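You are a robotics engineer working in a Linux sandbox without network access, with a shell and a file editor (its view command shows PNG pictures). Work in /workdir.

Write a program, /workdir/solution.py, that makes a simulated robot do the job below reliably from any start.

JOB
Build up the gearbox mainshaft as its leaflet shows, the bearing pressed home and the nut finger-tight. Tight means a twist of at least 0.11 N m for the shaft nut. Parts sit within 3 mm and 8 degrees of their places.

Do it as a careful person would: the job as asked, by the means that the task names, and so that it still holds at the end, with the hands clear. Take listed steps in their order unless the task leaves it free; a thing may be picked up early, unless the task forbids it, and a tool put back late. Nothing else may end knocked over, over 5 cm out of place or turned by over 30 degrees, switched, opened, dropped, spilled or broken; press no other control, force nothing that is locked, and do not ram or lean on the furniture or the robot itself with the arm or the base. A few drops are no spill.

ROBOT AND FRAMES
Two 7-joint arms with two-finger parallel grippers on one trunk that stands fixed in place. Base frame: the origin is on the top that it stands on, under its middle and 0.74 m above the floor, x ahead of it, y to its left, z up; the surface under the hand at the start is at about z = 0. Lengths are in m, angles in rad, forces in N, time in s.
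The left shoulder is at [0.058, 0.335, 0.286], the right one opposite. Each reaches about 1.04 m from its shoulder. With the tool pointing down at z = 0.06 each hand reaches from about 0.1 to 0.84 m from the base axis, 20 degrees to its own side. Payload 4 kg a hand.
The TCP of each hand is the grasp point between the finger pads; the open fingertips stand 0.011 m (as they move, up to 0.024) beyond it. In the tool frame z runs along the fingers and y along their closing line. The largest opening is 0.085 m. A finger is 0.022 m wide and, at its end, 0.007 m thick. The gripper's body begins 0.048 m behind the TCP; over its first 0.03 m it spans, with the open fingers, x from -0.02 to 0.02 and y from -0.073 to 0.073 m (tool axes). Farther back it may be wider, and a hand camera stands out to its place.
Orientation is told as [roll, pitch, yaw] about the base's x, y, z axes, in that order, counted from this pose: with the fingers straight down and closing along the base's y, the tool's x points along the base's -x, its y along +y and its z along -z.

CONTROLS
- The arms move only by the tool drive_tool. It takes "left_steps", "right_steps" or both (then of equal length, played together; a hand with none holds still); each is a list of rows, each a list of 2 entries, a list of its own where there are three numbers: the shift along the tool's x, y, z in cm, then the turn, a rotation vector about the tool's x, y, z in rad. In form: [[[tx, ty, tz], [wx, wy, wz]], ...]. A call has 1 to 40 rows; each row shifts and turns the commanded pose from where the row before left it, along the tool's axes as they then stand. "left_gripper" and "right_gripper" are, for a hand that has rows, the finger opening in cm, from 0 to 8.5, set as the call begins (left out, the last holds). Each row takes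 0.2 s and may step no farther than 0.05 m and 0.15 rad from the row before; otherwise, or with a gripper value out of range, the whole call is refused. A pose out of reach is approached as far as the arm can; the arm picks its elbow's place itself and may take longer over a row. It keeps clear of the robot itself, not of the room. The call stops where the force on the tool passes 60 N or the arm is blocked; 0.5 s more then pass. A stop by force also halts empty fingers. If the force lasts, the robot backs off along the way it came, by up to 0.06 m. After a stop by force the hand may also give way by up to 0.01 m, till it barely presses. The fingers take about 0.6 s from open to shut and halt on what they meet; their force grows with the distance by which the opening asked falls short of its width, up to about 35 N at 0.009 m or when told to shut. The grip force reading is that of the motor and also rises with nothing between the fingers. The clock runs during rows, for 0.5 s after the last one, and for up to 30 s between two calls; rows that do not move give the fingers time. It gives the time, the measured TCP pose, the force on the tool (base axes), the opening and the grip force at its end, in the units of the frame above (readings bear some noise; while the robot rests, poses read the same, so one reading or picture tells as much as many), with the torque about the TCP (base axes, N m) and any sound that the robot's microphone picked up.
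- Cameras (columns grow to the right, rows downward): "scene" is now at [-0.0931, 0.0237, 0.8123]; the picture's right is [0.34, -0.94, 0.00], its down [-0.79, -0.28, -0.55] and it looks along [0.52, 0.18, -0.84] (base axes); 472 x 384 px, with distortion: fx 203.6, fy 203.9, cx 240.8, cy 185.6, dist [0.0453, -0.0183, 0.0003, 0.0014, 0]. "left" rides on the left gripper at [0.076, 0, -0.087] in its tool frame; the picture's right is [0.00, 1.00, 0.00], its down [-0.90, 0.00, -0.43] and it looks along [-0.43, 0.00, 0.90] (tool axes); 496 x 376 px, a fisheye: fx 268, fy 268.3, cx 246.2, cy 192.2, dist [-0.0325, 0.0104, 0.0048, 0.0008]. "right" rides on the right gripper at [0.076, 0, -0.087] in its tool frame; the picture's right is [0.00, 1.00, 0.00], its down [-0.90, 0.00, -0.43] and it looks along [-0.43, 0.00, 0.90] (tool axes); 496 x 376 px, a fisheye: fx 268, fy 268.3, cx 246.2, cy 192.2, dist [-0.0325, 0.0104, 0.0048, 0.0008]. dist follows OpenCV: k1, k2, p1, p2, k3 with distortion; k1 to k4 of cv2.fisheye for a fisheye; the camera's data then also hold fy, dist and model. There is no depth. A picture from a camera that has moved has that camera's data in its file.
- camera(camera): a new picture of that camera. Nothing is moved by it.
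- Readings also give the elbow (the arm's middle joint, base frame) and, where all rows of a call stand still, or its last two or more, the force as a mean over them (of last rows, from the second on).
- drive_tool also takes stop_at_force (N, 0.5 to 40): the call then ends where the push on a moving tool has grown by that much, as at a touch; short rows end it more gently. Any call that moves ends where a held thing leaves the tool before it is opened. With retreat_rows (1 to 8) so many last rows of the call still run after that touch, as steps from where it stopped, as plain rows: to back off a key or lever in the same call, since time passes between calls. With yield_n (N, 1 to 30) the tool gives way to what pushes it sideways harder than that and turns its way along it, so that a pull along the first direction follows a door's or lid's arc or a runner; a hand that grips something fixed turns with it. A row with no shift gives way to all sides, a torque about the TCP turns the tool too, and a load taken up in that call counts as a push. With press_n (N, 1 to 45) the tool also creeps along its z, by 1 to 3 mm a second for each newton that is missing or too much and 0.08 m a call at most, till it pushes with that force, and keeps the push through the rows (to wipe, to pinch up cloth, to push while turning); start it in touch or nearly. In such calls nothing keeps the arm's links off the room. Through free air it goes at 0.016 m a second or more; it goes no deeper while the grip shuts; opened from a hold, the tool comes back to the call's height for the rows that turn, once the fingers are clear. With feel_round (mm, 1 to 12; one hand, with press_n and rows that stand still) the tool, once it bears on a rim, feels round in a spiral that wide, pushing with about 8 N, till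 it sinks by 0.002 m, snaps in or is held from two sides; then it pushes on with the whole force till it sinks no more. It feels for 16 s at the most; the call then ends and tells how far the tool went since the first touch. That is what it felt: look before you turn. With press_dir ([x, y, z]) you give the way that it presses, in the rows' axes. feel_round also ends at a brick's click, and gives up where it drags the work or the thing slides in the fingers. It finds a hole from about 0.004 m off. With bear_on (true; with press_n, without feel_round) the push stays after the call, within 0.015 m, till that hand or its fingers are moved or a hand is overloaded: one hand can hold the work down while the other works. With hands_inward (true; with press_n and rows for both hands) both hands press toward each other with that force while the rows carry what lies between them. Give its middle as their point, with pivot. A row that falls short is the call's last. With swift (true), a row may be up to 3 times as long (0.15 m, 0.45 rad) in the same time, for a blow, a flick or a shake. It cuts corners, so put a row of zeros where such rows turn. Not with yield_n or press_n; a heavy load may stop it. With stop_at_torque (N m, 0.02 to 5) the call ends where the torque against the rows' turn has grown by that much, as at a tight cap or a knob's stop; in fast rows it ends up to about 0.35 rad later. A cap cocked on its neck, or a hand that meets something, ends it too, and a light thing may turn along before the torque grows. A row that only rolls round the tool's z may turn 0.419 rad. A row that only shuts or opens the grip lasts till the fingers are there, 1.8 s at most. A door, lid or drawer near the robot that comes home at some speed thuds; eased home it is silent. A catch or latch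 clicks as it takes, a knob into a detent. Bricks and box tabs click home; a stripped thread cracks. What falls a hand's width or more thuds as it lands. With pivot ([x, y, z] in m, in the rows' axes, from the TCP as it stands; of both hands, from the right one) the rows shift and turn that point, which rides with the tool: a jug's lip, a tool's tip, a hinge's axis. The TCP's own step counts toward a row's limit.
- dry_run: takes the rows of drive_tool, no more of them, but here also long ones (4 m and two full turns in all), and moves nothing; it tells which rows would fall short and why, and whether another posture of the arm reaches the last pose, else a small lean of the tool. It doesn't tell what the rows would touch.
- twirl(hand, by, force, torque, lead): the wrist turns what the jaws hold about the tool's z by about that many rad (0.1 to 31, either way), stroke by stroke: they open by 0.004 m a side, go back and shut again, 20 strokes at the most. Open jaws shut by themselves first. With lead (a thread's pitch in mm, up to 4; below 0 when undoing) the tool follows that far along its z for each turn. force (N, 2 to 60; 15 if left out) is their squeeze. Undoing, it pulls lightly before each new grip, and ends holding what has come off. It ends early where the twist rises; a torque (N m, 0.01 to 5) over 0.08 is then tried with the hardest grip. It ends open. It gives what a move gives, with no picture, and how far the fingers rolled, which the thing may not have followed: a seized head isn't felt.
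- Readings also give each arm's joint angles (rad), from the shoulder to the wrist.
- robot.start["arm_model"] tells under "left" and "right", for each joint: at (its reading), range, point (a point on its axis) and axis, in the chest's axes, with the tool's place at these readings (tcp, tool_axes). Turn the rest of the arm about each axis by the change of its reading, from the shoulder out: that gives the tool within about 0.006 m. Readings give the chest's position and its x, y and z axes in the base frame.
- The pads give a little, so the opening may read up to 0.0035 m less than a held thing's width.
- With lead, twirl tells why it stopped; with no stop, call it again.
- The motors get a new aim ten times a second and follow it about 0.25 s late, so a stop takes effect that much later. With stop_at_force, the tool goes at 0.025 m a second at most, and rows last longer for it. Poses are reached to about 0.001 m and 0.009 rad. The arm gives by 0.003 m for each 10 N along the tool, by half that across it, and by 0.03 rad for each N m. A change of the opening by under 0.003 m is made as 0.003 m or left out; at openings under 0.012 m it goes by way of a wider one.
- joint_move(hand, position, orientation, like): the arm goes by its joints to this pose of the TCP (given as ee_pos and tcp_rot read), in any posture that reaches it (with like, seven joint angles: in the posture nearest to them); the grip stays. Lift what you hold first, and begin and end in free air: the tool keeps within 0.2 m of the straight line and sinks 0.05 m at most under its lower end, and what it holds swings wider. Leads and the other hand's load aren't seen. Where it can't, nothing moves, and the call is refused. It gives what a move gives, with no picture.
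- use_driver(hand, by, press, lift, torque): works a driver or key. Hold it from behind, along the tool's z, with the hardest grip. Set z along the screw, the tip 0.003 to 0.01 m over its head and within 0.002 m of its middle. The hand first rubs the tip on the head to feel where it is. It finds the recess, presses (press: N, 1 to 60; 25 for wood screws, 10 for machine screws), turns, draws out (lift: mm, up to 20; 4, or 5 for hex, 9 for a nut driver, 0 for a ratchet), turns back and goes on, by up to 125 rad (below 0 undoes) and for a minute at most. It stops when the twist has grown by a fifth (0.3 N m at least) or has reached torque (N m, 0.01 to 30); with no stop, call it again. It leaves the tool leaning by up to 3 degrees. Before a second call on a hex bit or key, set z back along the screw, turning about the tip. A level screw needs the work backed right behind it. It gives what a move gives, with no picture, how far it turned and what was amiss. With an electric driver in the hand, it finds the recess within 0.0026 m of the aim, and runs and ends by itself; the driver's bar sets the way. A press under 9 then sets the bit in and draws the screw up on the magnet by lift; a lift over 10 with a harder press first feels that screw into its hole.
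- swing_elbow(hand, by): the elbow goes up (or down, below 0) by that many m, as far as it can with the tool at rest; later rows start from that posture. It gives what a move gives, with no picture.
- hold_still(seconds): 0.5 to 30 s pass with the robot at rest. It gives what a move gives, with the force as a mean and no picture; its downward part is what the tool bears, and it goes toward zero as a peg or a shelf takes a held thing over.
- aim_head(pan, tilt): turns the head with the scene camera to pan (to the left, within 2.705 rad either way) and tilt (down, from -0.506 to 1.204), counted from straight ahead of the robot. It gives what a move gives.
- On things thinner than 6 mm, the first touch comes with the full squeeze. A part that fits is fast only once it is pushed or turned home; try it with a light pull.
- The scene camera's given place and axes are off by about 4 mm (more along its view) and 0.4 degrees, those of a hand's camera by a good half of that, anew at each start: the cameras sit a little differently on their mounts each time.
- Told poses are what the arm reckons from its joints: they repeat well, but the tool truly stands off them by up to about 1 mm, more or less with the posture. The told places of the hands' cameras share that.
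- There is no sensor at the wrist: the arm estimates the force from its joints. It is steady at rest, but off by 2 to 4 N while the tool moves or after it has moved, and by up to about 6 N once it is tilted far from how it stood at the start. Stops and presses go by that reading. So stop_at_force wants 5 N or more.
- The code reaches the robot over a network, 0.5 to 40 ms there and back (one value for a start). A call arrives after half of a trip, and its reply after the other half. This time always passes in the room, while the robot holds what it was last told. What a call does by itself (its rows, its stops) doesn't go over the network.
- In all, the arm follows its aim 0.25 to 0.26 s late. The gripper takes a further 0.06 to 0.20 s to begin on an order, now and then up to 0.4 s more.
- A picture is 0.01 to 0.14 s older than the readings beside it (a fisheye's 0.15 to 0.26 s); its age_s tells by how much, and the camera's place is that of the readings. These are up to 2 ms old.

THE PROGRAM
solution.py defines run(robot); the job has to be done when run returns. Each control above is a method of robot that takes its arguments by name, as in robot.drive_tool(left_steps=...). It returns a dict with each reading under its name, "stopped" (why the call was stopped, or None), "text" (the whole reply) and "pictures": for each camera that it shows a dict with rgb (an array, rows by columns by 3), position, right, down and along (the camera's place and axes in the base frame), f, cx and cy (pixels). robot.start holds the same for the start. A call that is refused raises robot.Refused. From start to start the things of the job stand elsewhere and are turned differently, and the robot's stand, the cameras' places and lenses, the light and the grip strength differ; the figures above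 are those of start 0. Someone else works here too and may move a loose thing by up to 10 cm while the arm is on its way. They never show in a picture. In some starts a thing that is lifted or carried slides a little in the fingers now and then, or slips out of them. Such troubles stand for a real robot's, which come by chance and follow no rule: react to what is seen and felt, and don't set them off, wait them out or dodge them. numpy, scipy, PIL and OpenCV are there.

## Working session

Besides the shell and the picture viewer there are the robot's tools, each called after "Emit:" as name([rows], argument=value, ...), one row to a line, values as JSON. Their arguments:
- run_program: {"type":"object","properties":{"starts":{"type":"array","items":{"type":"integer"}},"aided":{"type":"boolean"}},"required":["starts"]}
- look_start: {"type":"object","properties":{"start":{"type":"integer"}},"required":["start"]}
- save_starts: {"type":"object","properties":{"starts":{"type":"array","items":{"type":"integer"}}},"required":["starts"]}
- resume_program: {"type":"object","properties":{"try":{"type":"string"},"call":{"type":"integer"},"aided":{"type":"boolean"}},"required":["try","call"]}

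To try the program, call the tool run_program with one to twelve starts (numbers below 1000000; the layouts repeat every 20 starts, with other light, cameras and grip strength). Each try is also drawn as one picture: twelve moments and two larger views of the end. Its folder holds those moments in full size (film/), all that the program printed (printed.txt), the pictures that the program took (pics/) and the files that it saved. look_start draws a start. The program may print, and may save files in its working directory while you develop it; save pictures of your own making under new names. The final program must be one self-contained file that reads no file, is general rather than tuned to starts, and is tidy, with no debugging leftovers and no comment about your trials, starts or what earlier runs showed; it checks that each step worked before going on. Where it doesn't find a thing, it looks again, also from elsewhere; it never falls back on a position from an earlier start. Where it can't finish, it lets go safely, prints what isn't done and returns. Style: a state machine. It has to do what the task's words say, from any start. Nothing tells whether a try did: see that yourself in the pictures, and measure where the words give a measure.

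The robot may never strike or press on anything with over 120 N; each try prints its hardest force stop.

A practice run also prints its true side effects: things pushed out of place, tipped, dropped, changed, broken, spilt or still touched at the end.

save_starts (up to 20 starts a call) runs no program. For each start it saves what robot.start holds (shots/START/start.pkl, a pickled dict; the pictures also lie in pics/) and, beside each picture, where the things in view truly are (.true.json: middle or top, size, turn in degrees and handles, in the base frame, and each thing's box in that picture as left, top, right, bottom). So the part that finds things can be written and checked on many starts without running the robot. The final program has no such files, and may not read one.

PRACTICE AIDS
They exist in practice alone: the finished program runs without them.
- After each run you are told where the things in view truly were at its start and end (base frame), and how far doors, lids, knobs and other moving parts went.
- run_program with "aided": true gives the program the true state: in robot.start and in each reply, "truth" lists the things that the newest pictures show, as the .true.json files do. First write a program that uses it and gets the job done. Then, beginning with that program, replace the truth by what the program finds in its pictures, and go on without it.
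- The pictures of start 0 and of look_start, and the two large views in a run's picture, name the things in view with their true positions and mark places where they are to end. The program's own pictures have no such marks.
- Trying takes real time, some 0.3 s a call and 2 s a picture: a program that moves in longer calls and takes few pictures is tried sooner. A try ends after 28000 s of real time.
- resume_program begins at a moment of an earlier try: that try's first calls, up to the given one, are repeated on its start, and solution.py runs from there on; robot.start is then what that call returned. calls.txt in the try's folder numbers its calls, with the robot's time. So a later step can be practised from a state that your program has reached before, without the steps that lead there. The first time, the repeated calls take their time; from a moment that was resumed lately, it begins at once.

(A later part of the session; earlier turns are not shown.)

```bash
cd /workdir/dev; cat p0_head.py p1_view.py p2_kinds.py
```

```text
"""Builds up the gearbox mainshaft as its leaflet shows."""
from collections import namedtuple
from contextlib import suppress
from copy import copy
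from functools import cached_property
from itertools import product

import cv2
import numpy as np
from scipy.spatial.transform import Rotation

UP = np.array([0.0, 0.0, 1.0])
TOOL_AT_REST = np.diag([-1.0, 1.0, -1.0])
HAND_CAMERA = np.array([0.076, 0.0, -0.087])
HAND_CAMERA_AXES = np.array([[0.0, 1.0, 0.0], [-0.9026, 0.0, -0.4305], [-0.4305, 0.0, 0.9026]]).T
WRIST_TO_TCP = 0.309
MAT_TOP, PLATE_TOP, SHAFT_TOP, TALLEST = 0.012, 0.03, 0.196, 0.27
CARRY_HEIGHT, LOWEST_OVER_SHAFT = 0.25, 0.153
WIDE_OPEN, PRESS_OPENING = 0.085, 0.019
NUT_PITCH, NUT_TURN, NUT_TWIST = 1.5, 37.0, 0.25
LYING, EDGE_UNIT = 0.35, 4096


def unit(v):
    return v / np.linalg.norm(v)


def wrap(angle, period=2 * np.pi):
    return (angle + period / 2) % period - period / 2


def rotation(vector):
    return Rotation.from_rotvec(vector).as_matrix()


def rotation_vector(matrix):
    return Rotation.from_matrix(matrix).as_rotvec()


def swing(start, end):
    """The shortest rotation vector that takes one direction to another."""
    axis = np.cross(start, end)
    size = np.linalg.norm(axis)
    return axis * np.arctan2(size, start @ end) / max(size, 1e-12)


def tool_axes(heading, tilt=0.0):
    """Fingers down, camera toward heading; tilt swings the fingers to the camera's side."""
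    return rotation(UP * heading) @ np.diag([1.0, -1.0, -1.0]) @ rotation([0.0, tilt, 0.0])


def split_axes(axes):
    """The heading of a tool's camera, and the swing of its fingers from straight down."""
    lean = swing(-UP, axes[:, 2])
    x = rotation(-lean) @ axes[:, 0]
    return np.arctan2(x[1], x[0]), lean


def fingertip(opening):
    """How far the fingertips stand beyond the TCP."""
    return np.sqrt(0.0567 ** 2 - (opening / 2 - 0.0055) ** 2) - 0.0323


def sample(image, pixels):
    """Reads an image at any array of (column, row); outside it reads 0."""
    flat = pixels.reshape(-1, 2).astype(np.float32)
    padded = np.concatenate([flat, np.zeros((-len(flat) % 1024, 2), np.float32)]).reshape(-1, 1024, 2)
    values = cv2.remap(image, padded, None, cv2.INTER_LINEAR).reshape((-1,) + image.shape[2:])
    return values[:len(flat)].reshape(pixels.shape[:-1] + image.shape[2:])


def blur(image, sigma):
    return cv2.GaussianBlur(image, (0, 0), sigma)


def disc(radius):
    span = np.arange(-int(radius), int(radius) + 1)
    return (np.hypot(span, span[:, None]) <= radius + 0.3).astype(np.uint8)


def largest_patch(mask):
    count, labels = cv2.connectedComponents(np.uint8(mask))
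    return labels == 1 + np.argmax(np.bincount(labels.ravel(), minlength=count + 1)[1:])


def tint(rgb):
    """Redness and blueness against green, and brightness, all as logarithms."""
    red, green, blue = np.moveaxis(np.log(rgb + 4), -1, 0)
    return np.stack([red - green, blue - green, (red + green + blue) / 3], -1)


def camera_axes(picture):
    left, _, right = np.linalg.svd(np.array([picture["right"], picture["down"], picture["along"]], float).T)
    return left @ right


class View:
    """A picture with its camera's geometry; tool is the pose of the hand that carries the camera."""

    def __init__(self, picture, origin, axes, tool=None):
        self.rgb = np.asarray(picture["rgb"], np.float32)
        self.origin, self.axes, self.tool = np.asarray(origin, float), axes, tool
        self.focus = np.float32([picture["f"], picture["fy"]])
        self.middle = np.float32([picture["cx"], picture["cy"]])
        self.lens, self.fisheye = [float(k) for k in picture["dist"]], picture["model"] == "fisheye"

    def project(self, points):
        local = (points - self.origin).astype(np.float32) @ self.axes.astype(np.float32)
        off = np.sqrt(local[..., 0] ** 2 + local[..., 1] ** 2) + 1e-9
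        k = self.lens
        if self.fisheye:
            angle = np.arctan2(off, local[..., 2])
            square = angle ** 2
            radius = angle * (1 + square * (k[0] + square * (k[1] + square * (k[2] + square * k[3]))))
        else:
            slope = np.minimum(off / np.maximum(local[..., 2], 1e-6), 1.7)
            radius = slope * (1 + slope ** 2 * (k[0] + slope ** 2 * k[1]))
        return local[..., :2] * (radius / off)[..., None] * self.focus + self.middle

    def from_hand(self):
        """The same view, told in the axes of the tool."""
        view, (position, axes) = copy(self), self.tool
        view.origin, view.axes = (self.origin - position) @ axes, axes.T @ self.axes
        return view

    def shows(self, points):
        """Whether points lie well inside the picture and not behind the open gripper."""
        inside = np.abs(self.project(points) - self.middle) < (225, 168)
        position, axes = self.tool
        eye, ray = (self.origin - position) @ axes, (points - self.origin) @ axes
        crossing = eye + ray * ((0.011 - eye[0]) / np.minimum(ray[..., :1], -1e-6))
        hidden = (crossing[..., 2] < 0.02) & (np.abs(crossing[..., 1]) > 0.027) | (crossing[..., 2] < -0.022)
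        return inside.all(-1) & ~hidden

    @cached_property
    def edges(self):
        """Strength and doubled direction of the colour edges at twice the picture's size: sharp and blurred."""
        image = blur(cv2.resize(np.sqrt(self.rgb + 8), None, fx=2, fy=2, interpolation=cv2.INTER_CUBIC), 1.0)
        across, down = cv2.Sobel(image, cv2.CV_32F, 1, 0), cv2.Sobel(image, cv2.CV_32F, 0, 1)
        xx, yy, xy = (np.einsum("ijk,ijk->ij", a, b) for a, b in ((across, across), (down, down), (across, down)))
        energy = xx + yy
        scale = 0.3 * energy + blur(energy, 4) + 6 * np.median(energy[::4, ::4]) + 1e-3
        sharp = np.dstack([xx - yy, 2 * xy]) * (EDGE_UNIT / scale[..., None])
        return np.int16(sharp), np.int16(blur(sharp, 1.6))

    def follows(self, lines, coarse=False):
        """How well each piece of these polylines runs along an edge: near 1 on one, below 0 across one."""
        pixels = 2 * self.project(lines) + 0.5
        step = np.diff(pixels, axis=-2)
        edge = sample(self.edges[coarse], pixels[..., :-1, :] + step / 2) / np.float32(EDGE_UNIT)
        x, y = step[..., 0], step[..., 1]
        return np.tanh((edge[..., 0] * (y * y - x * x) - 2 * edge[..., 1] * x * y) / (x * x + y * y + 1e-6))

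    @cached_property
    def ground(self):
        """Three layers: where the picture shows bare mat or bench, where bare mat, and how bright the ground is."""
        colour = tint(blur(self.rgb, 0.8))
        red, blue, light = np.moveaxis(colour, -1, 0)
        lit, masks = light > np.percentile(light, 75) - 1.1, []
        for guess, spread in (((red < -0.2) & (blue < 0.05), (0.13, 0.12)),
                              ((red > 0.05) & (red < 0.45) & (blue < -0.2) & (blue > -0.8), (0.12, 0.19))):
            usual = np.median(colour[guess & lit], 0) if (guess & lit).sum() > 2000 else np.full(3, 9.0)
            mask = fitting = lit & (np.hypot((red - usual[0]) / spread[0], (blue - usual[1]) / spread[1]) < 1)
            for _ in range(2):
                share = fitting.astype(np.float32)
                level = blur(light * share, 9) / (blur(share, 9) + 1e-3)
                fitting = mask & (light - level > -0.24) & (light - level < 0.2)
            fitting = cv2.morphologyEx(fitting.astype(np.uint8), cv2.MORPH_OPEN, disc(2))
            _, labels, sizes, _ = cv2.connectedComponentsWithStats(fitting, connectivity=4)
            masks.append(fitting * (sizes[labels, cv2.CC_STAT_AREA] > 1500))
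        bare = np.float32(masks[0] | masks[1])
        return np.dstack([bare, masks[0], blur(light * bare, 20) / (blur(bare, 20) + 1e-3)]).astype(np.float32)


def pairwise(items):
    return zip(items, items[1:])


def ring(radius, z=0.0, count=24):
    """A closed polyline round the z axis; the radius is a number or a function of the angle."""
    angle = np.linspace(0, 2 * np.pi, count + 1)
    radius = radius(angle) if callable(radius) else radius
    return np.stack([radius * np.cos(angle), radius * np.sin(angle), z + 0 * angle], -1)


def circle(radius, depth=0.0, weight=1.0):
    """A rim, in mm: its exact line, a line that holds at any turn, and the weights of the two."""
    return ring(radius, -depth, 48), ring(radius, -depth, 20), weight, weight


def toothed(root, tip, teeth, depth=0.0, weight=1.0, narrow=0.0):
    def radius(angle):
        return middle + (tip - middle) * np.clip(30 / teeth * (np.cos(teeth * angle) - narrow), -1, 1)

    middle = (root + tip) / 2
    exact = ring(radius, -depth, max(6 * teeth, 96))
    return exact, ring(middle, -depth, 36), weight, weight * (-0.7 if tip - root > 2 else 1)


def hexagon(flats):
    exact = ring(lambda a: flats / 2 / np.cos(a % (np.pi / 3) - np.pi / 6), 0, 48)
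    return exact, ring(0.52 * flats, 0, 20), 1.0, 1.0


def edge(start, end):
    line = np.linspace(start, end, 12)[1:-1]
    return line, line, 1.0, 1.0


class Outline:
    """Rims strung into one polyline, with a weight for each piece of it."""

    def __init__(self, rims):
        self.lines, self.weights = [], []
        self.main_rims = [rim[0] / 1000 for rim in rims if rim[2] >= 1]
        for coarse in (0, 1):
            lines = [rim[coarse] for rim in rims]
            weights = np.concatenate([np.r_[np.full(len(line) - 1, rim[2 + coarse] / (len(line) - 1)), 0]
                                      for line, rim in zip(lines, rims)])[:-1]
            self.lines.append(np.vstack(lines) / 1000)
            self.weights.append(weights / np.abs(weights).sum())

    def match(self, views, tops, axes, coarse=False):
        """The mean match over the views, for each of many poses."""
        axes, matches = np.broadcast_to(axes, (len(tops), 3, 3)), []
        for batch in (slice(first, first + 200) for first in range(0, len(tops), 200)):
            lines = tops[batch, None] + self.lines[coarse] @ np.swapaxes(axes[batch], 1, 2)
            matches.append(np.mean([view.follows(lines, coarse) @ self.weights[coarse] for view in views], 0))
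        return np.concatenate(matches)

    def unevenness(self, views, top, axes):
        """How far the match of the weakest main rim falls below that of them all."""
        matches = [np.mean([view.follows(top + rim @ axes.T) for view in views]) for rim in self.main_rims]
        return np.mean(matches) - min(matches)


class Kind:
    """A kind of part. Sizes are given in mm; its poses are those of the middle of its top face.

    face is a radius at which that face shows its colour, least the merit that a close look has to reach,
    period the turn (degrees) after which it looks the same, perch how high it may lie on its like,
    bite how far the fingers take it from the top, drums its cylinders (radius, depth from, depth to).
    """

    def __init__(self, name, radius, height, face, colour, least, rims, period=0, perch=0, bite=13, drums=None):
        self.name, self.radius, self.height, self.face = name, radius / 1000, height / 1000, face / 1000
        self.outline, self.period, self.colour = Outline(rims), np.radians(period), colour
        self.least, self.perch, self.bite = least, perch / 1000, min(bite, height - 1) / 1000
        self.drums = np.array(drums or [(radius, 0, height)]) / 1000
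        self.grip, self.opening = 2 * self.drums[0, 0], 2 * self.radius + 0.013
        widening, length = (self.drums[-1] - self.drums[0])[:2]
        self.lying_tilt = np.pi / 2 + np.arctan2(widening, length)
        self.hull, self.body = (np.vstack([ring(radius - inset, -depth, 12)[1:] for radius, *depths in drums for depth in depths])
                                for inset, drums in ((0.002, [*self.drums, (self.face, self.height)]), (0.003, self.drums)))

    def see_through(self, views, tops, axes):
        """The share of bare ground that shows where the part would be; yellow metal may pass for the bench's wood."""
        points = tops[:, None] + self.body @ np.swapaxes(axes, -1, -2)
        layer = int(self.colour in (GOLD, BRONZE))
        return np.mean([sample(view.ground, view.project(points))[..., layer] for view in views], (0, 2))

    def match_lying(self, views, tops, axes, coarse):
        """The match of a part on its side: the ends and the flanks of its drums all have to show."""
        axis, half_ring, scores = axes[:, None, :, 2], ring(1.0, count=20)[:11], []
        for view in views:
            side = np.cross(axis, tops[:, None] - view.origin)
            side /= np.linalg.norm(side, axis=-1, keepdims=True)
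            near_half = half_ring[:, :1] * side + half_ring[:, 1:2] * np.cross(axis, side)
            for radius, *depths in self.drums:
                arcs = tops[:, None] + radius * near_half - np.linspace(*depths, 6)[:, None, None, None] * axis
                lines = arcs[0], arcs[-1], np.swapaxes(arcs[:, :, 0], 0, 1), np.swapaxes(arcs[:, :, -1], 0, 1)
                scores.append([view.follows(line, coarse).mean(1) for line in lines])
        scores = np.mean(scores, 0)
        return (scores.mean(0) + scores.min(0)) / 2


STEEL, BRASS, GOLD, BRONZE, RED = (0.01, -0.05), (0.05, -0.16), (0.13, -0.32), (0.12, -0.45), (0.72, -0.08)
SPLINES, DOGS = toothed(8.8, 10.3, 6), toothed(14.5, 17.4, 6, 0, 0.8, narrow=0.28)
COLLAR = Kind("thrust collar", 16, 6, 13.5, STEEL, 0.34, [circle(10.8), circle(16)], perch=7)
BUSH = Kind("bronze bush", 13, 15, 11.7, BRONZE, 0.2, [circle(10.6), circle(12.8), circle(13, 15, 0.4)])
GOLDEN = Kind("large golden gear", 29, 14, 20, GOLD, 0.25,
              [circle(13.3, 0, 0.3), circle(15), circle(18.3, 0, 0.3), circle(22.2, 0, 0.5), toothed(25.6, 29.5, 27)], 360 / 27)
BLACK = Kind("black gear", 26, 14, 16, STEEL, 0.25,
             [circle(13.3, 1, 0.3), circle(15), circle(17.8, 0, 0.4), circle(19.2, 0, 0.4), toothed(22.4, 26.2, 24)], 15)
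DOUBLE = Kind("double sliding gear", 25, 34, 12.4, STEEL, 0.0,
              [SPLINES, DOGS, toothed(17.6, 20.8, 18, 4, 0.6), toothed(21.5, 25.2, 22, 20)], 180,
              drums=[(20.7, 4, 14), (24.7, 20, 30)])
UPTURNED = Kind("double sliding gear", 25, 34, 12.4, STEEL, 0.0, [SPLINES, DOGS, toothed(21.5, 25.2, 22, 4, 1.6)], 180,
                drums=[(24.7, 4, 14), (20.7, 20, 30)])
SMALL = Kind("small splined gear", 19, 14, 13, STEEL, 0.4, [SPLINES, toothed(15.3, 19.3, 16)], 180)
BEARING = Kind("ball bearing", 21, 11, 14.3, RED, 0.3, [circle(7.7), circle(10.9), circle(17.6), circle(21.1)])
SLEEVE = Kind("seal sleeve", 11.5, 10, 9.6, STEEL, 0.25, [circle(6, 0, -0.3), circle(8.1), circle(11.4), circle(11.5, 10, 0.4)])
NUT = Kind("shaft nut", 12, 11, 8.8, BRASS, 0.33, [circle(6.3), circle(7.3, 0, 0.3), hexagon(21.6)], 60, bite=7)
KINDS = (COLLAR, BUSH, GOLDEN, BLACK, DOUBLE, SMALL, BEARING, SLEEVE, NUT)
SPLINED = (DOUBLE, SMALL)
TIP = Outline([circle(6), circle(7.5, 14, 0.5), circle(6, 14, 0.25)])
PLATE = Outline([edge(*ends) for ends in pairwise(ring(52 * 2 ** 0.5, -170, 8)[[1, 3, 5, 7, 1]])])
PAD = np.array([[8.95, 50.5, 0.6], [8.95, 50.6, 9.6], [8.95, 42.5, 9.6], [-10.15, 42.5, 9.6], [-10.15, 42.25, -18.4]])
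OPEN_PADS = Outline([edge(*ends) for side in (-1, 1) for ends in pairwise(PAD * [1, side, 1])])


def climb(merit, start, spread, rounds=8, count=90):
    """The values near start with the most merit; merit takes many rows of values at once."""
    random, free = np.random.default_rng(0), np.array(spread) > 0
    best = np.array(start, float)
    mean, shape = best[free], np.diag(np.array(spread)[free])
    for _ in range(rounds):
        rows = np.tile(best, (count, 1))
        rows[1:, free] = mean + random.normal(size=(count - 1, len(mean))) @ shape
        merits = merit(rows)
        elite = rows[np.argsort(-merits)[:count // 6]]
        best, mean = elite[0], elite[:, free].mean(0)
        shape = np.linalg.cholesky(0.25 * shape.T @ shape + np.cov(elite[:, free].T)).T
    return best, merits.max()


def lattice(reach, step, size=2):
    span = np.arange(-int(reach / step), int(reach / step) + 1) * step
    points = np.stack(np.meshgrid(*[span] * size), -1).reshape(-1, size)
    return points[np.linalg.norm(points, axis=1) <= reach]


def find_eye(pictures):
    """Where a hand's camera truly sits, from the open pads in its pictures."""
    view = View(dict(pictures[0], rgb=np.mean([picture["rgb"] for picture in pictures], 0)), HAND_CAMERA, HAND_CAMERA_AXES)
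    shifts = lattice(0.011, 0.0008, 3)
    start = shifts[OPEN_PADS.match([view], shifts, np.eye(3), True).argmax()]
    return HAND_CAMERA - climb(lambda rows: OPEN_PADS.match([view], rows, np.eye(3)), start, [0.0006] * 3)[0]
```

```bash
cd /workdir/dev; cat p4_find.py
```

```text
class Slab:
    """A flat rectangle that parts lie on or lean against: the mat, or the plate of the shaft's stand."""

    def __init__(self, centre, half, turn, base, top):
        self.centre, self.half, self.axes = np.r_[centre[:2], 0.0], half, rotation(UP * turn)
        self.top, self.thickness = top, top - base

    def margins(self, points):
        return np.moveaxis(np.abs((points - self.centre) @ self.axes[:, :2]) - self.half, -1, 0)

    def off(self, points):
        """How far points lie outside the edge; below 0 inside it."""
        return np.maximum(*self.margins(points))

    def outward(self, point):
        """The way out over the edge that is nearest to a point."""
        way = self.axes[:, np.argmax(self.margins(point))]
        return way * np.sign(way @ (point - self.centre))

    def propping(self, kind, spots):
        """For each spot, the lean of a part there that rests on the edge and on the ground beside it."""
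        off, tilt = self.off(spots), 0.3
        for _ in range(6):
            run = off - kind.height / 2 * np.sin(tilt) + kind.radius * np.cos(tilt)
            tilt = np.minimum(np.arctan2(self.thickness, run), 1.0)
        return np.cross(UP, self.outward(spots.mean(0))) * tilt[:, None]

    def unpropped(self, kind, tops, axis):
        """How far the underside of a leaning part is from lying on the edge."""
        feet = tops - kind.height * axis
        outward, off = self.outward(feet[0]), self.off(feet)
        height = feet[:, 2] + off * (axis @ outward) / axis[:, 2] - self.top
        return (np.abs(height) + kind.radius * np.abs(axis @ np.cross(UP, outward))
                + np.maximum(np.abs(off) - kind.radius, 0.0) + (axis @ outward < 0.15))


class Bench:
    """What a survey shows from above: the mat, where things stand, how high they may be, and which are new."""
    STEP, LEVELS = 0.002, (0.012, 0.022, 0.034, 0.05, 0.07, 0.095, 0.125, 0.16, 0.21)

    def __init__(self, views, known):
        self.views, self.plate = views, None
        middle = np.mean([view.origin[1] for view in views])
        self.cells = np.stack(np.meshgrid(np.arange(-0.06, 0.8, self.STEP), middle + np.arange(-0.7, 0.7, self.STEP),
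                                          MAT_TOP, indexing="ij"), -1)[:, :, 0]
        seen = np.array([view.shows(self.cells) for view in views])
        bare, mat = np.moveaxis([sample(view.ground, view.project(self.cells)) for view in views], -1, 0)[:2] * seen
        self.clutter = (1 - (bare.max(0) + bare.sum(0) / np.maximum(seen.sum(0), 1)) / 2).astype(np.float32)
        self.surveyed = seen.any(0)
        green = np.uint8((mat.max(0) > 0.5) & ((bare - mat).max(0) < 0.5))
        points = self.cells[largest_patch(cv2.morphologyEx(green, cv2.MORPH_OPEN, disc(3)))]
        centre, size, turn = cv2.minAreaRect(np.float32(1000 * points[:, :2]))
        self.mat = Slab(np.array(centre) / 1000, np.array(size) / 2000 + 0.001, np.radians(turn), 0.0, MAT_TOP)
        self.floors, self.novelty = MAT_TOP * (self.mat.off(self.cells) < 0), np.zeros_like(self.clutter)
        if known:
            self.novelty[known.plate.off(self.cells) < 0] = 0.25
            was_bare = known.under(cv2.dilate(known.clutter, disc(2)), self.cells) < 0.45
            self.novelty[(self.clutter > 0.6) & was_bare & self.surveyed] = 1.0
        self.heights = np.full(self.cells.shape[:2], TALLEST, np.float32)
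        for view in views:
            self.carve(view)

    def carve(self, view):
        """Nothing stands as high as a point through which the bare ground is seen."""
        for level in self.LEVELS:
            unknown = self.heights > level
            points = self.cells[unknown] + UP * (level - MAT_TOP)
            clear = view.shows(points) & (sample(view.ground, view.project(points))[:, 0] > 0.5)
            self.heights[unknown] = np.where(clear, level * (level > MAT_TOP), self.heights[unknown])

    def remove(self, part):
        """Takes a part off the maps; a peg that it was perched on stays."""
        emptied = self.around(part.centre, part.kind.radius + 0.004) & (self.heights < TALLEST)
        self.heights[emptied] = self.surveyed[emptied] = self.novelty[:] = 0
        self.clutter[emptied] = 0.5 * (part.gap(part.top[None], part.axes[None])[0] > 0.004)

    def around(self, place, radius):
        return np.linalg.norm(self.cells[..., :2] - place[:2], axis=-1) < radius

    def under(self, layer, points):
        """The values of a map at the cells under these points."""
        row, column = (np.clip((points[..., i] - self.cells[0, 0, i]) / self.STEP + 0.5, 0, layer.shape[i] - 1) for i in (0, 1))
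        return layer[row.astype(int), column.astype(int)]

    def floor(self, points):
        return self.under(self.floors, points)

    def add_plate(self, shaft, turn):
        self.plate = Slab(shaft, 0.051, turn, MAT_TOP, PLATE_TOP)
        self.floors[self.plate.off(self.cells) < 0] = PLATE_TOP

    def views_of(self, place):
        """The nearest views of a place, without those in which something stands in the way."""
        showing = sorted((view for view in self.views if view.shows(place)), key=lambda view: np.linalg.norm(view.origin - place))
        around = place + np.vstack([ring(0.02), ring(0.035)])
        bare = [sample(view.ground, view.project(around))[:, 0].mean() for view in showing]
        return [view for view, share in zip(showing, bare) if share >= 0.7 * max(bare) - 0.1][:3]

    def remoteness(self, points):
        """A penalty for places far from the mat, where the parts of other kits lie."""
        return 3 * np.maximum(self.mat.off(points) - 0.15, 0.0)

    def roundness(self, radius):
        """How much each cell looks like the middle of a free-standing thing of this radius."""
        inner, outer = (np.float32(disc(r / self.STEP)) for r in (radius, radius + 0.008))
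        body, both = (cv2.filter2D(self.clutter, -1, kernel) for kernel in (inner, outer))
        return (body / inner.sum() - (both - body) / (outer.sum() - inner.sum())) * self.surveyed

    def places(self, kind, count):
        """The places that look most like a part of this kind."""
        score = self.roundness(kind.radius) + blur(self.novelty, 0.4 * kind.radius / self.STEP)
        score -= self.remoteness(self.cells)
        likely = score > 0.06
        tops = self.cells[likely] + UP * (self.floor(self.cells[likely]) + kind.height - MAT_TOP)[:, None]
        total, weight = np.zeros(len(tops)), np.full(len(tops), 0.3)
        for view in self.views:
            shown = view.shows(tops)
            if shown.any():
                total[shown] += kind.outline.match([view], tops[shown], np.eye(3), True)
                weight[shown] += 1
        score[likely] += 1.5 * np.maximum(total / weight, 0.0)
        peaks = likely & (score == cv2.dilate(score, disc(7)))
        return self.cells[peaks][np.argsort(-score[peaks])[:count]]


def find_stand(bench, guess):
    """The place of the shaft's tip, the turn of its plate and their match, from the plate's outline."""
    def merits(rows, coarse=False):
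        tips = np.c_[rows[:, :2], np.full(len(rows), SHAFT_TOP)]
        return PLATE.match(views, tips, rotation(rows[:, 2:] * UP), coarse)

    views = bench.views_of(np.r_[guess[:2], MAT_TOP]) or bench.views
    rows = np.array([[*place, turn] for place in guess[:2] + lattice(0.012, 0.003) for turn in np.arange(-7, 8) * np.pi / 30])
    fits = [climb(merits, row, [0.002, 0.002, 0.03]) for row in rows[np.argsort(-merits(rows, True))[:4]]]
    row, merit = max(fits, key=lambda fit: fit[1])
    return np.r_[row[:2], SHAFT_TOP], row[2], merit


def find_tip(views, guess):
    """The middle of the shaft's end face, and its match."""
    def merits(rows, coarse=False):
        return TIP.match(views, rows, np.eye(3), coarse) - 30 * np.abs(rows[:, 2] - SHAFT_TOP)

    spots = np.r_[guess[:2], SHAFT_TOP] + lattice(0.007, 0.001, 3)
    return climb(merits, spots[merits(spots, True).argmax()], [0.0005, 0.0005, 0.001])


def match_on_shaft(kind, views, shaft, heights, play):
    """How well the views show a part on the shaft, at most so far off its axis, with its foot at each of the heights."""
    turns = np.arange(0, kind.period + 1e-6, 0.045)
    rows = np.array([[*(shaft[:2] + shift), turn] for shift in lattice(play, 0.001) for turn in turns])
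    axes = rotation(rows[:, 2:] * UP)
    return np.array([kind.outline.match(views, rows * [1, 1, 0] + UP * (foot + kind.height), axes).max()
                     for foot in heights + shaft[2] - SHAFT_TOP])


def pose_axes(values):
    """Axes from rows of lean about x, lean about y and turn."""
    return rotation(values * [1, 1, 0]) @ rotation(values * UP)


class Sighting:
    """The pose of a part that fits some views best, searched for round a place."""

    def __init__(self, kind, views, bench, place, reach):
        self.kind, self.views, self.bench = kind, views, bench
        self.slab = min(bench.mat, bench.plate, key=lambda slab: abs(slab.off(place)))
        self.step = np.mean([np.linalg.norm(view.origin - place) for view in views]) / 130
        self.spots = np.c_[place[:2] + lattice(reach, self.step), np.zeros(len(lattice(reach, self.step)))]
        self.novelty = min(2 * bench.under(bench.novelty, place + ring(0.5 * kind.radius)).mean(), 1.0)
        self.least = kind.least * (1 - 0.5 * self.novelty)
        starts = [self.scan([np.zeros(3)], 1, lift) for lift in {0.0, kind.perch}]
        starts.append(self.scan(np.vstack([ring(tilt, count=12)[1:] for tilt in (0.22, 0.44, 0.7)]), 2))
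        if abs(self.slab.off(place)) < kind.radius + reach:
            starts.append(self.scan([self.slab.propping(kind, self.spots)], 1))
        if kind.radius < 1.4 * kind.height and kind is not UPTURNED:
            starts.append(self.scan(ring(kind.lying_tilt, count=24)[1:], 2))
        fits = [self.refine(row) for row in np.vstack(starts)]
        self.fits = [(row, merit, self.doubt(row)) for row, merit in fits]  #DBG
        self.merit, values = max(((merit - self.doubt(row), row) for row, merit in fits), key=lambda fit: fit[0])
        self.values = values
        self.top, self.axes, self.tilt = values[:3], pose_axes(values[3:]), np.linalg.norm(values[3:5])
        self.centre = self.top - kind.height / 2 * self.axes[:, 2]
        self.promise = self.merit + 0.4 * self.novelty - bench.remoteness(self.centre)

    def stood_at(self, spot):
        """The same part, upright on a spot."""
        part = copy(self)
        part.top, part.centre = spot + UP * self.kind.height, spot + UP * self.kind.height / 2
        part.axes, part.tilt = np.eye(3), 0.0
        return part

    def faces(self, view):
        """Whether a view shows enough of the part's outline to tell its pose."""
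        return self.axes[2, 2] < LYING or self.axes[:, 2] @ unit(view.origin - self.top) > 0.45

    def vanished(self, view):
        """Whether a view shows next to none of the part's edges, or bare ground in its stead."""
        kind, pose = self.kind, ([view], self.top[None], self.axes[None])
        match = kind.match_lying(*pose, False) if self.axes[2, 2] < LYING else kind.outline.match(*pose)
        return self.faces(view) and match[0] < 0.12 or kind.see_through(*pose)[0] > 0.6

    def gap(self, tops, axes):
        """How far a part's lowest point is above the ground."""
        hull = tops[:, None] + self.kind.hull @ np.swapaxes(axes, -1, -2)
        return (hull[..., 2] - self.bench.floor(hull)).min(1) - 0.002 * np.hypot(*axes[:, :2, 2].T)

    def merits(self, rows, coarse=False):
        kind, tops, axes = self.kind, rows[:, :3], pose_axes(rows[:, 3:])
        gap, axis = self.gap(tops, axes), axes[:, :, 2]
        afloat = np.maximum(np.maximum(-gap, gap - kind.perch) - self.step / 2, 0.0)
        misfit = 20 * afloat + kind.radius / 0.04 * kind.see_through(self.views, tops, axes)
        if axis[0, 2] < LYING:
            misfit += 0.3 * np.abs(axis[:, 2] - np.cos(kind.lying_tilt))
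            return kind.match_lying(self.views, tops, axes, coarse) - misfit
        if rows[0, 3:5].any():
            misfit += np.clip(20 * (self.slab.unpropped(kind, tops, axis) - 0.0015), 0.0, 0.07)
        facing = np.mean([axis @ unit(view.origin - tops[0]) for view in self.views], 0)
        return kind.outline.match(self.views, tops, axes, coarse) - misfit - np.maximum(0.35 - facing, 0.0) * 3

    def scan(self, leans, count, lift=0.0):
        """The best few poses at rest on the spots, one for each lean."""
        best = []
        for lean in leans:
            rows = np.c_[self.spots, lean + 0 * self.spots]
            axes = pose_axes(rows[:, 3:])
            rows[:, :3] += self.kind.height / 2 * axes[:, :, 2]
            rows[:, 2] += lift - self.gap(rows[:, :3], axes)
            merits = self.merits(rows, True)
            best.append((merits.max(), rows[merits.argmax()]))
        return [row for _, row in sorted(best, key=lambda start: -start[0])[:count]]

    def refine(self, row):
        lean = 0.05 * row[3:5].any()
        spread = np.array([self.step / 2, self.step / 2, 0.0015, lean, lean, 0.0])
        row, _ = climb(lambda rows: self.merits(rows, True), row, spread, 4)
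        if self.kind.period:
            turns = np.arange(0, self.kind.period, min(self.kind.period / 6, 0.04))
            rows = row + np.outer(turns, [0, 0, 0, 0, 0, 1])
            row, spread[5] = rows[self.merits(rows).argmax()], 0.04
        return climb(self.merits, row, 0.7 * spread)

    def doubt(self, row):
        """What speaks against a pose besides its edges: a rim that is missing, a bright bore, the colour, a crowd."""
        kind, axes = self.kind, pose_axes(row[3:])

        def seen(layer, radius, depth=0.0, plane=axes):
            points = row[:3] - depth * axes[:, 2] + ring(radius) @ plane.T
            return np.array([sample(getattr(view, layer), view.project(points)) for view in self.views])

        if axes[2, 2] < LYING:
            skin, doubt = seen("rgb", 0.3 * kind.height, kind.height / 2, np.eye(3)), 0.2 - 0.12 * self.novelty
            halo = seen("ground", np.hypot(kind.radius, kind.height / 2) + 0.004, kind.height / 2, np.eye(3))
        else:
            skin = seen("rgb", kind.face)
            halo = np.maximum(*[seen("ground", kind.radius + 0.005, depth) for depth in (0.0, kind.height)])
            glow = np.mean(tint(seen("rgb", 0.003).mean(1))[:, 2] - halo[..., 2].mean(1))
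            doubt = 0.6 * kind.outline.unevenness(self.views, row[:3], axes) + 0.5 * max(glow + 0.2, 0.0) * (not kind.perch)
        off_colour = np.linalg.norm(tint(skin.mean(1)).mean(0)[:2] - kind.colour)
        allowed = 0.035 + 40 * self.step + 0.25 * np.linalg.norm(kind.colour) + 0.1 * (1 - axes[2, 2])
        doubt += 1.5 * max(off_colour - allowed, 0.0)
        return doubt + 0.25 * (1 - halo[..., 0].mean())
```

```bash
cd /workdir/dev; cat p3_arm.py p5_plan.py
```

```text
class Arm:
    """One arm with its gripper and camera. Every move starts from the measured pose."""

    def __init__(self, robot, side):
        self.robot, self.side, self.sign = robot, side, 1 if side == "left" else -1
        model = robot.start["arm_model"][side]
        self.shoulder = np.array(model["point"][1]) + robot.start["chest position"]
        self.roll_sense = np.sign(model["axis"][6][2])
        self.eye, self.open_pictures = HAND_CAMERA, []
        self.read(robot.start)

    def read(self, reply):
        self.reply = reply
        self.position = np.array(reply[self.side + "_ee_pos"])
        turn = Rotation.from_euler("xyz", reply[self.side + "_tcp_rot"]).as_matrix()
        self.axes = turn @ TOOL_AT_REST
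        self.opening = reply[self.side + "_finger_gap"]
        self.joints = reply[self.side + "_joint angles"]
        self.roll = self.roll_sense * self.joints[6]

    def look(self):
        reply = self.robot.camera(camera=self.side)
        picture = reply["pictures"][self.side]
        if self.opening > WIDE_OPEN - 0.001 and len(self.open_pictures) < 5:
            self.open_pictures.append(picture)
            self.eye = find_eye(self.open_pictures)
        record(self, reply)  #DBG
        return View(picture, self.position + self.axes @ self.eye, self.axes @ HAND_CAMERA_AXES, (self.position, self.axes))

    def polar(self, position, axes):
        """Bearing, distance and height of the wrist from the shoulder."""
        wrist = position - WRIST_TO_TCP * axes[:, 2] - self.shoulder
        return np.array([np.arctan2(wrist[1], wrist[0]), np.hypot(wrist[0], wrist[1]), wrist[2]])

    def roll_at(self, position, axes):
        return wrap(split_axes(axes)[0] - self.polar(position, axes)[0])

    def reaches(self, position, axes):
        bearing, out, height = self.polar(position, axes)
        return (0.258 < np.hypot(out, height) < 0.715 and out > 0.165 and abs(bearing) < 1.9
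                and abs(self.roll_at(position, axes)) < 2.5)

    def wound_up(self):
        """Whether the joints of the shoulder have turned far against each other."""
        return abs(self.joints[0] + self.sign * self.polar(self.position, self.axes)[0]) > 1.3

    def unwind(self, position, axes):
        """Goes by the joints to a pose, in the plain posture with the elbow up."""
        plain = [-self.sign * self.polar(position, axes)[0], 0.4, 0.0, 1.4, 0.0, 1.35, 0.0]
        orientation = Rotation.from_matrix(axes @ TOOL_AT_REST).as_euler("xyz")
        with suppress(self.robot.Refused):
            self.read(self.robot.joint_move(hand=self.side, position=position.tolist(), orientation=orientation.tolist(),
                                            like=plain))

    def within_reach(self, position, nearest, farthest):
        """The place drawn in or pushed out until its distance from the shoulder suits."""
        offset = (position - self.shoulder) * [1, 1, 0]
        return position - offset + unit(offset) * np.clip(np.linalg.norm(offset), nearest, farthest)

    def line(self, position, axes, step=0.04, start=None):
        """Poses along a straight line."""
        origin, origin_axes = start or (self.position, self.axes)
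        turn = rotation_vector(axes @ origin_axes.T)
        count = int(max(np.linalg.norm(position - origin) / step, np.linalg.norm(turn) / 0.13)) + 1
        return [(origin + s * (position - origin), rotation(s * turn) @ origin_axes)
                for s in np.arange(1, count + 1) / count]

    def arc(self, start, end):
        """Poses along a way round the shoulder on which the wrist does not wind up."""
        first, last = (np.r_[self.polar(p, a)[:2], p[2], self.roll_at(p, a), split_axes(a)[1]] for p, a in (start, end))
        first[3] = self.roll + wrap(first[3] - self.roll)
        for count in range(1, 80):
            poses = []
            for bearing, out, height, roll, *lean in np.linspace(first, last, count + 1):
                a = rotation(lean) @ tool_axes(bearing + roll)
                p = self.shoulder + out * np.array([np.cos(bearing), np.sin(bearing), 0.0]) + WRIST_TO_TCP * a[:, 2]
                poses.append((np.r_[p[:2], height], a))
            if all(np.linalg.norm(q - p) < 0.045 and np.trace(a.T @ b) > 1 + 2 * np.cos(0.14)
                   for (p, a), (q, b) in pairwise(poses)):
                break
        return poses[1:]

    def route(self, position, axes, height):
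        """Poses that go up to a height, across, and down."""
        first, last = (np.r_[p[:2], max(p[2], height)] for p in (self.position, position))
        return (self.line(first, self.axes) + self.arc((first, self.axes), (last, axes))
                + self.line(position, axes, start=(last, axes)))

    def steps(self, poses):
        rows = [[(100 * a.T @ (q - p)).tolist(), rotation_vector(a.T @ b).tolist()]
                for (p, a), (q, b) in pairwise([(self.position, self.axes)] + poses)]
        return {self.side + "_steps": rows}

    def can_play(self, poses):
        sparse = poses[::-(len(poses) // 40 + 1)][::-1]
        try:
            return dry_log(self.robot.dry_run(**self.steps(sparse))["text"], poses)  #DBG
#FIN            return "fall short" not in self.robot.dry_run(**self.steps(sparse))["text"]
        except self.robot.Refused:
            return False

    def drive(self, poses, opening=None, **options):
        """Plays the poses; returns whether the last one was reached."""
        if opening is not None:
            options[self.side + "_gripper"] = 100 * float(np.clip(opening, 0.0, WIDE_OPEN))
        for first in range(0, len(poses), 40):
            self.read(self.robot.drive_tool(**self.steps(poses[first:first + 40]), **options))
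            heard(self)  #DBG
            if self.reply["stopped"] or "out of reach" in self.reply["text"]:
                return False
        return True

    def move(self, position, axes, step=0.04, **options):
        """Goes straight to a pose and lets the arm come to rest."""
        return self.drive(self.line(position, axes, step) + [(position, axes)], **options)

    def feel(self, position, axes):
        """Goes slowly to a pose, but no farther than to a touch."""
        return self.drive(self.line(position, axes, 0.004), stop_at_force=6)

    def twirl(self, angle):
        """Turns the held nut along its thread; returns how far it turned and whether the twist stopped it."""
        self.read(self.robot.twirl(hand=self.side, by=angle, lead=NUT_PITCH * np.sign(angle), torque=NUT_TWIST))
        return self.reply["fingers rolled"], "twist" in (self.reply["stopped"] or "")

    def wait(self, rows=2, **options):
        self.drive([(self.position, self.axes)] * rows, **options)


Grasp = namedtuple("Grasp", "position axes hover top frame clearance")


def hand_points(opening):
    """Points on the fingers, the gripper's body, the camera and the wrist, in tool axes."""
    tip, inner = fingertip(opening), opening / 2
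    flanks = [(0.011, inner + thickness, tip - back) for thickness, back in
              ((0.0, 0.0), (0.004, 0.0), (0.008, 0.0), (0.0, 0.01), (0.009, 0.01), (0.013, 0.02))]
    flanks += [(0.016, inner + 0.022, tip - 0.035), (0.02, 0.02, -0.048)]
    flanks += [(0.02, max(inner + 0.03, 0.06), z) for z in (-0.048, -0.063, -0.078)]
    points = [(x, side * y, z) for width, y, z in flanks for side in (-1, 1) for x in (-width, 0.0, width)]
    points += [(x, y, z) for x in (0.05, 0.076, 0.1) for y in (-0.024, 0.0, 0.024) for z in (-0.075, -0.11)]
    return np.vstack([points] + [ring(0.046, z, 10)[1:] for z in np.arange(-0.3, -0.07, 0.03)])


class Clearance:
    """Rates poses of a hand by how near they come to what may stand on the bench."""

    def __init__(self, bench, shaft, spared=None):
        heights = np.maximum(bench.heights, np.float32(0.022) * (bench.clutter > 0.35))
        margins = bench.plate.margins(bench.cells)
        on_plate = margins.max(0) < 0.003
        heights[on_plate] = (PLATE_TOP + 0.006) * (margins.min(0)[on_plate] > -0.02)
        if spared:
            heights[bench.around(spared.centre, spared.kind.radius + 0.005) & (heights < TALLEST)] = 0.0
        along_edge = np.abs(bench.mat.off(bench.cells)) < 0.005
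        heights[along_edge] = cv2.morphologyEx(heights, cv2.MORPH_OPEN, disc(2))[along_edge]
        heights[bench.around(shaft, 0.031)] = SHAFT_TOP + 0.004
        self.bench, self.maps = bench, np.dstack([cv2.dilate(heights, disc(cells)) for cells in (0, 2, 5)])

    def cost(self, positions, axes, opening):
        points = positions[:, None] + hand_points(opening) @ np.swapaxes(axes, 1, 2)
        heights = self.bench.under(self.maps, points)
        depths = np.clip((heights - points[..., 2:]) / 0.01, 0.0, 1.0) * (heights > 0)
        sunk = np.maximum(self.bench.floor(points) - points[..., 2], 0.0).max(1)
        return depths.sum(1) @ (1.0, 0.25, 0.05) + 10000 * sunk

    def route(self, arm, position, axes):
        """A way to a pose that passes over everything tall."""
        poses = arm.route(position, axes, CARRY_HEIGHT)
        under = np.array([p + ring(0.06, count=8) for p, _ in poses])
        tall = (self.bench.under(self.maps[..., 2], under) >= TALLEST) & (under[..., 0] > self.bench.mat.centre[0] + 0.15)
        return arm.route(position, axes, TALLEST + 0.045) if tall.any() else poses


class Hold:
    """How a part sits in a hand: its top's place in tool axes, the tool's tilt against its axis, and its turn."""

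    def __init__(self, kind, top, tilt, turn):
        self.kind, self.top, self.tilt, self.turn = kind, top, tilt, turn
        self.foot = top - kind.height * np.array([np.sin(tilt), 0.0, -np.cos(tilt)])

    @classmethod
    def after_closing(cls, kind, top, frame, position, axes):
        """The hold once the pads have centred a part and squared it up."""
        local = axes.T @ frame
        tilt = np.arctan2(local[0, 2], -local[2, 2])
        upright = tool_axes(0.0, tilt) @ local
        return cls(kind, axes.T @ (top - position) * [1, 0, 1], tilt, np.arctan2(upright[1, 0], upright[0, 0]))

    def remeasured(self, views):
        """The hold as the hand's own pictures show it, and their match."""
        views, believed = [view.from_hand() for view in views], np.r_[self.top, self.tilt, self.turn]

        def merits(rows, coarse=False):
            axes = rotation(-rows[:, 3:4] * [0, 1, 0]) @ tool_axes(0.0) @ rotation(rows[:, 4:] * UP)
            change = np.linalg.norm((rows - believed) / (0.005, 0.004, 0.01, 0.15, 1.0), axis=1)
            beyond_pads = np.maximum(rows[:, 2] + 0.002 - fingertip(self.kind.grip), 0.0)
            return self.kind.outline.match(views, rows[:, :3], axes, coarse) - 0.15 * np.tanh(change) - 100 * beyond_pads

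        slides = believed + [[x, 0.0, z, tilt, 0.0] for x, z in lattice(0.014, 0.0015) for tilt in np.arange(-3, 4) * 0.2]
        fits = []
        for start in (believed, *slides[np.argsort(-merits(slides, True))[:3]]):
            start, _ = climb(lambda rows: merits(rows, True), start, [0.001, 0.0003, 0.001, 0.05, 0.0], 4)
            fits.append(climb(merits, start, [0.0005, 0.0003, 0.0007, 0.03, 0.06 * bool(self.kind.period)]))
        values, match = max(fits, key=lambda fit: fit[1])
        return Hold(self.kind, values[:3], *values[3:]), match

    def pose(self, foot, heading):
        """The pose of the tool that has the part upright with its foot at a place."""
        axes = tool_axes(heading, self.tilt)
        return foot - axes @ self.foot, axes

    def resting(self, spot, heading):
        """The pose of the tool that puts the part down: upright, or on its side if it is upside down."""
        if self.kind is not UPTURNED:
            return self.pose(spot, heading)
        axes = tool_axes(heading, self.tilt - np.sign(self.tilt) * self.kind.lying_tilt)
        return spot + (self.kind.radius - 0.002) * UP - axes @ (self.top + self.foot) / 2, axes


def grasp_options(part):
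    """Poses from which the pads close across a part's diameter, with the tool's tilt against its axis."""
    kind, options = part.kind, []
    tilts = {0.0, *(sign * tilt for sign in (-1, 1) for tilt in (0.2, 0.4, 0.6, 0.8, 1.0, min(part.tilt, 1.0)))}
    if kind is UPTURNED:
        tilts = {-0.8, -0.6, 0.6, 0.8}
    frames = [(part.top, part.axes)]
    if part.axes[2, 2] < LYING and kind is not DOUBLE:
        frames.append((2 * part.centre - part.top, part.axes * [1, -1, -1]))
    for top, frame in frames:
        downhill = np.arctan2(-frame[2, 1], -frame[2, 0]) if part.tilt and kind is not NUT else 0.0
        for heading in downhill + np.arange(0, 2 * np.pi - 0.01, np.pi / 3 if kind is NUT else np.pi / 12):
            for tilt in tilts:
                axes = frame @ tool_axes(heading, tilt)
                for shift in {0.0, 0.007 * np.sign(tilt)}:
                    deepest = kind.bite - (0.011 - abs(shift)) * abs(np.sin(tilt))
                    for shallower in (0.0, 0.002, 0.004):
                        if axes[2, 2] < -0.4 and deepest - shallower > 0.0025:
                            touch = top - (deepest - shallower) * frame[:, 2]
                            position = touch + axes @ [shift, 0.0, -fingertip(kind.grip)]
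                            options.append((position, axes, tilt, 0.008 / (deepest - shallower), top, frame))
    return options
```

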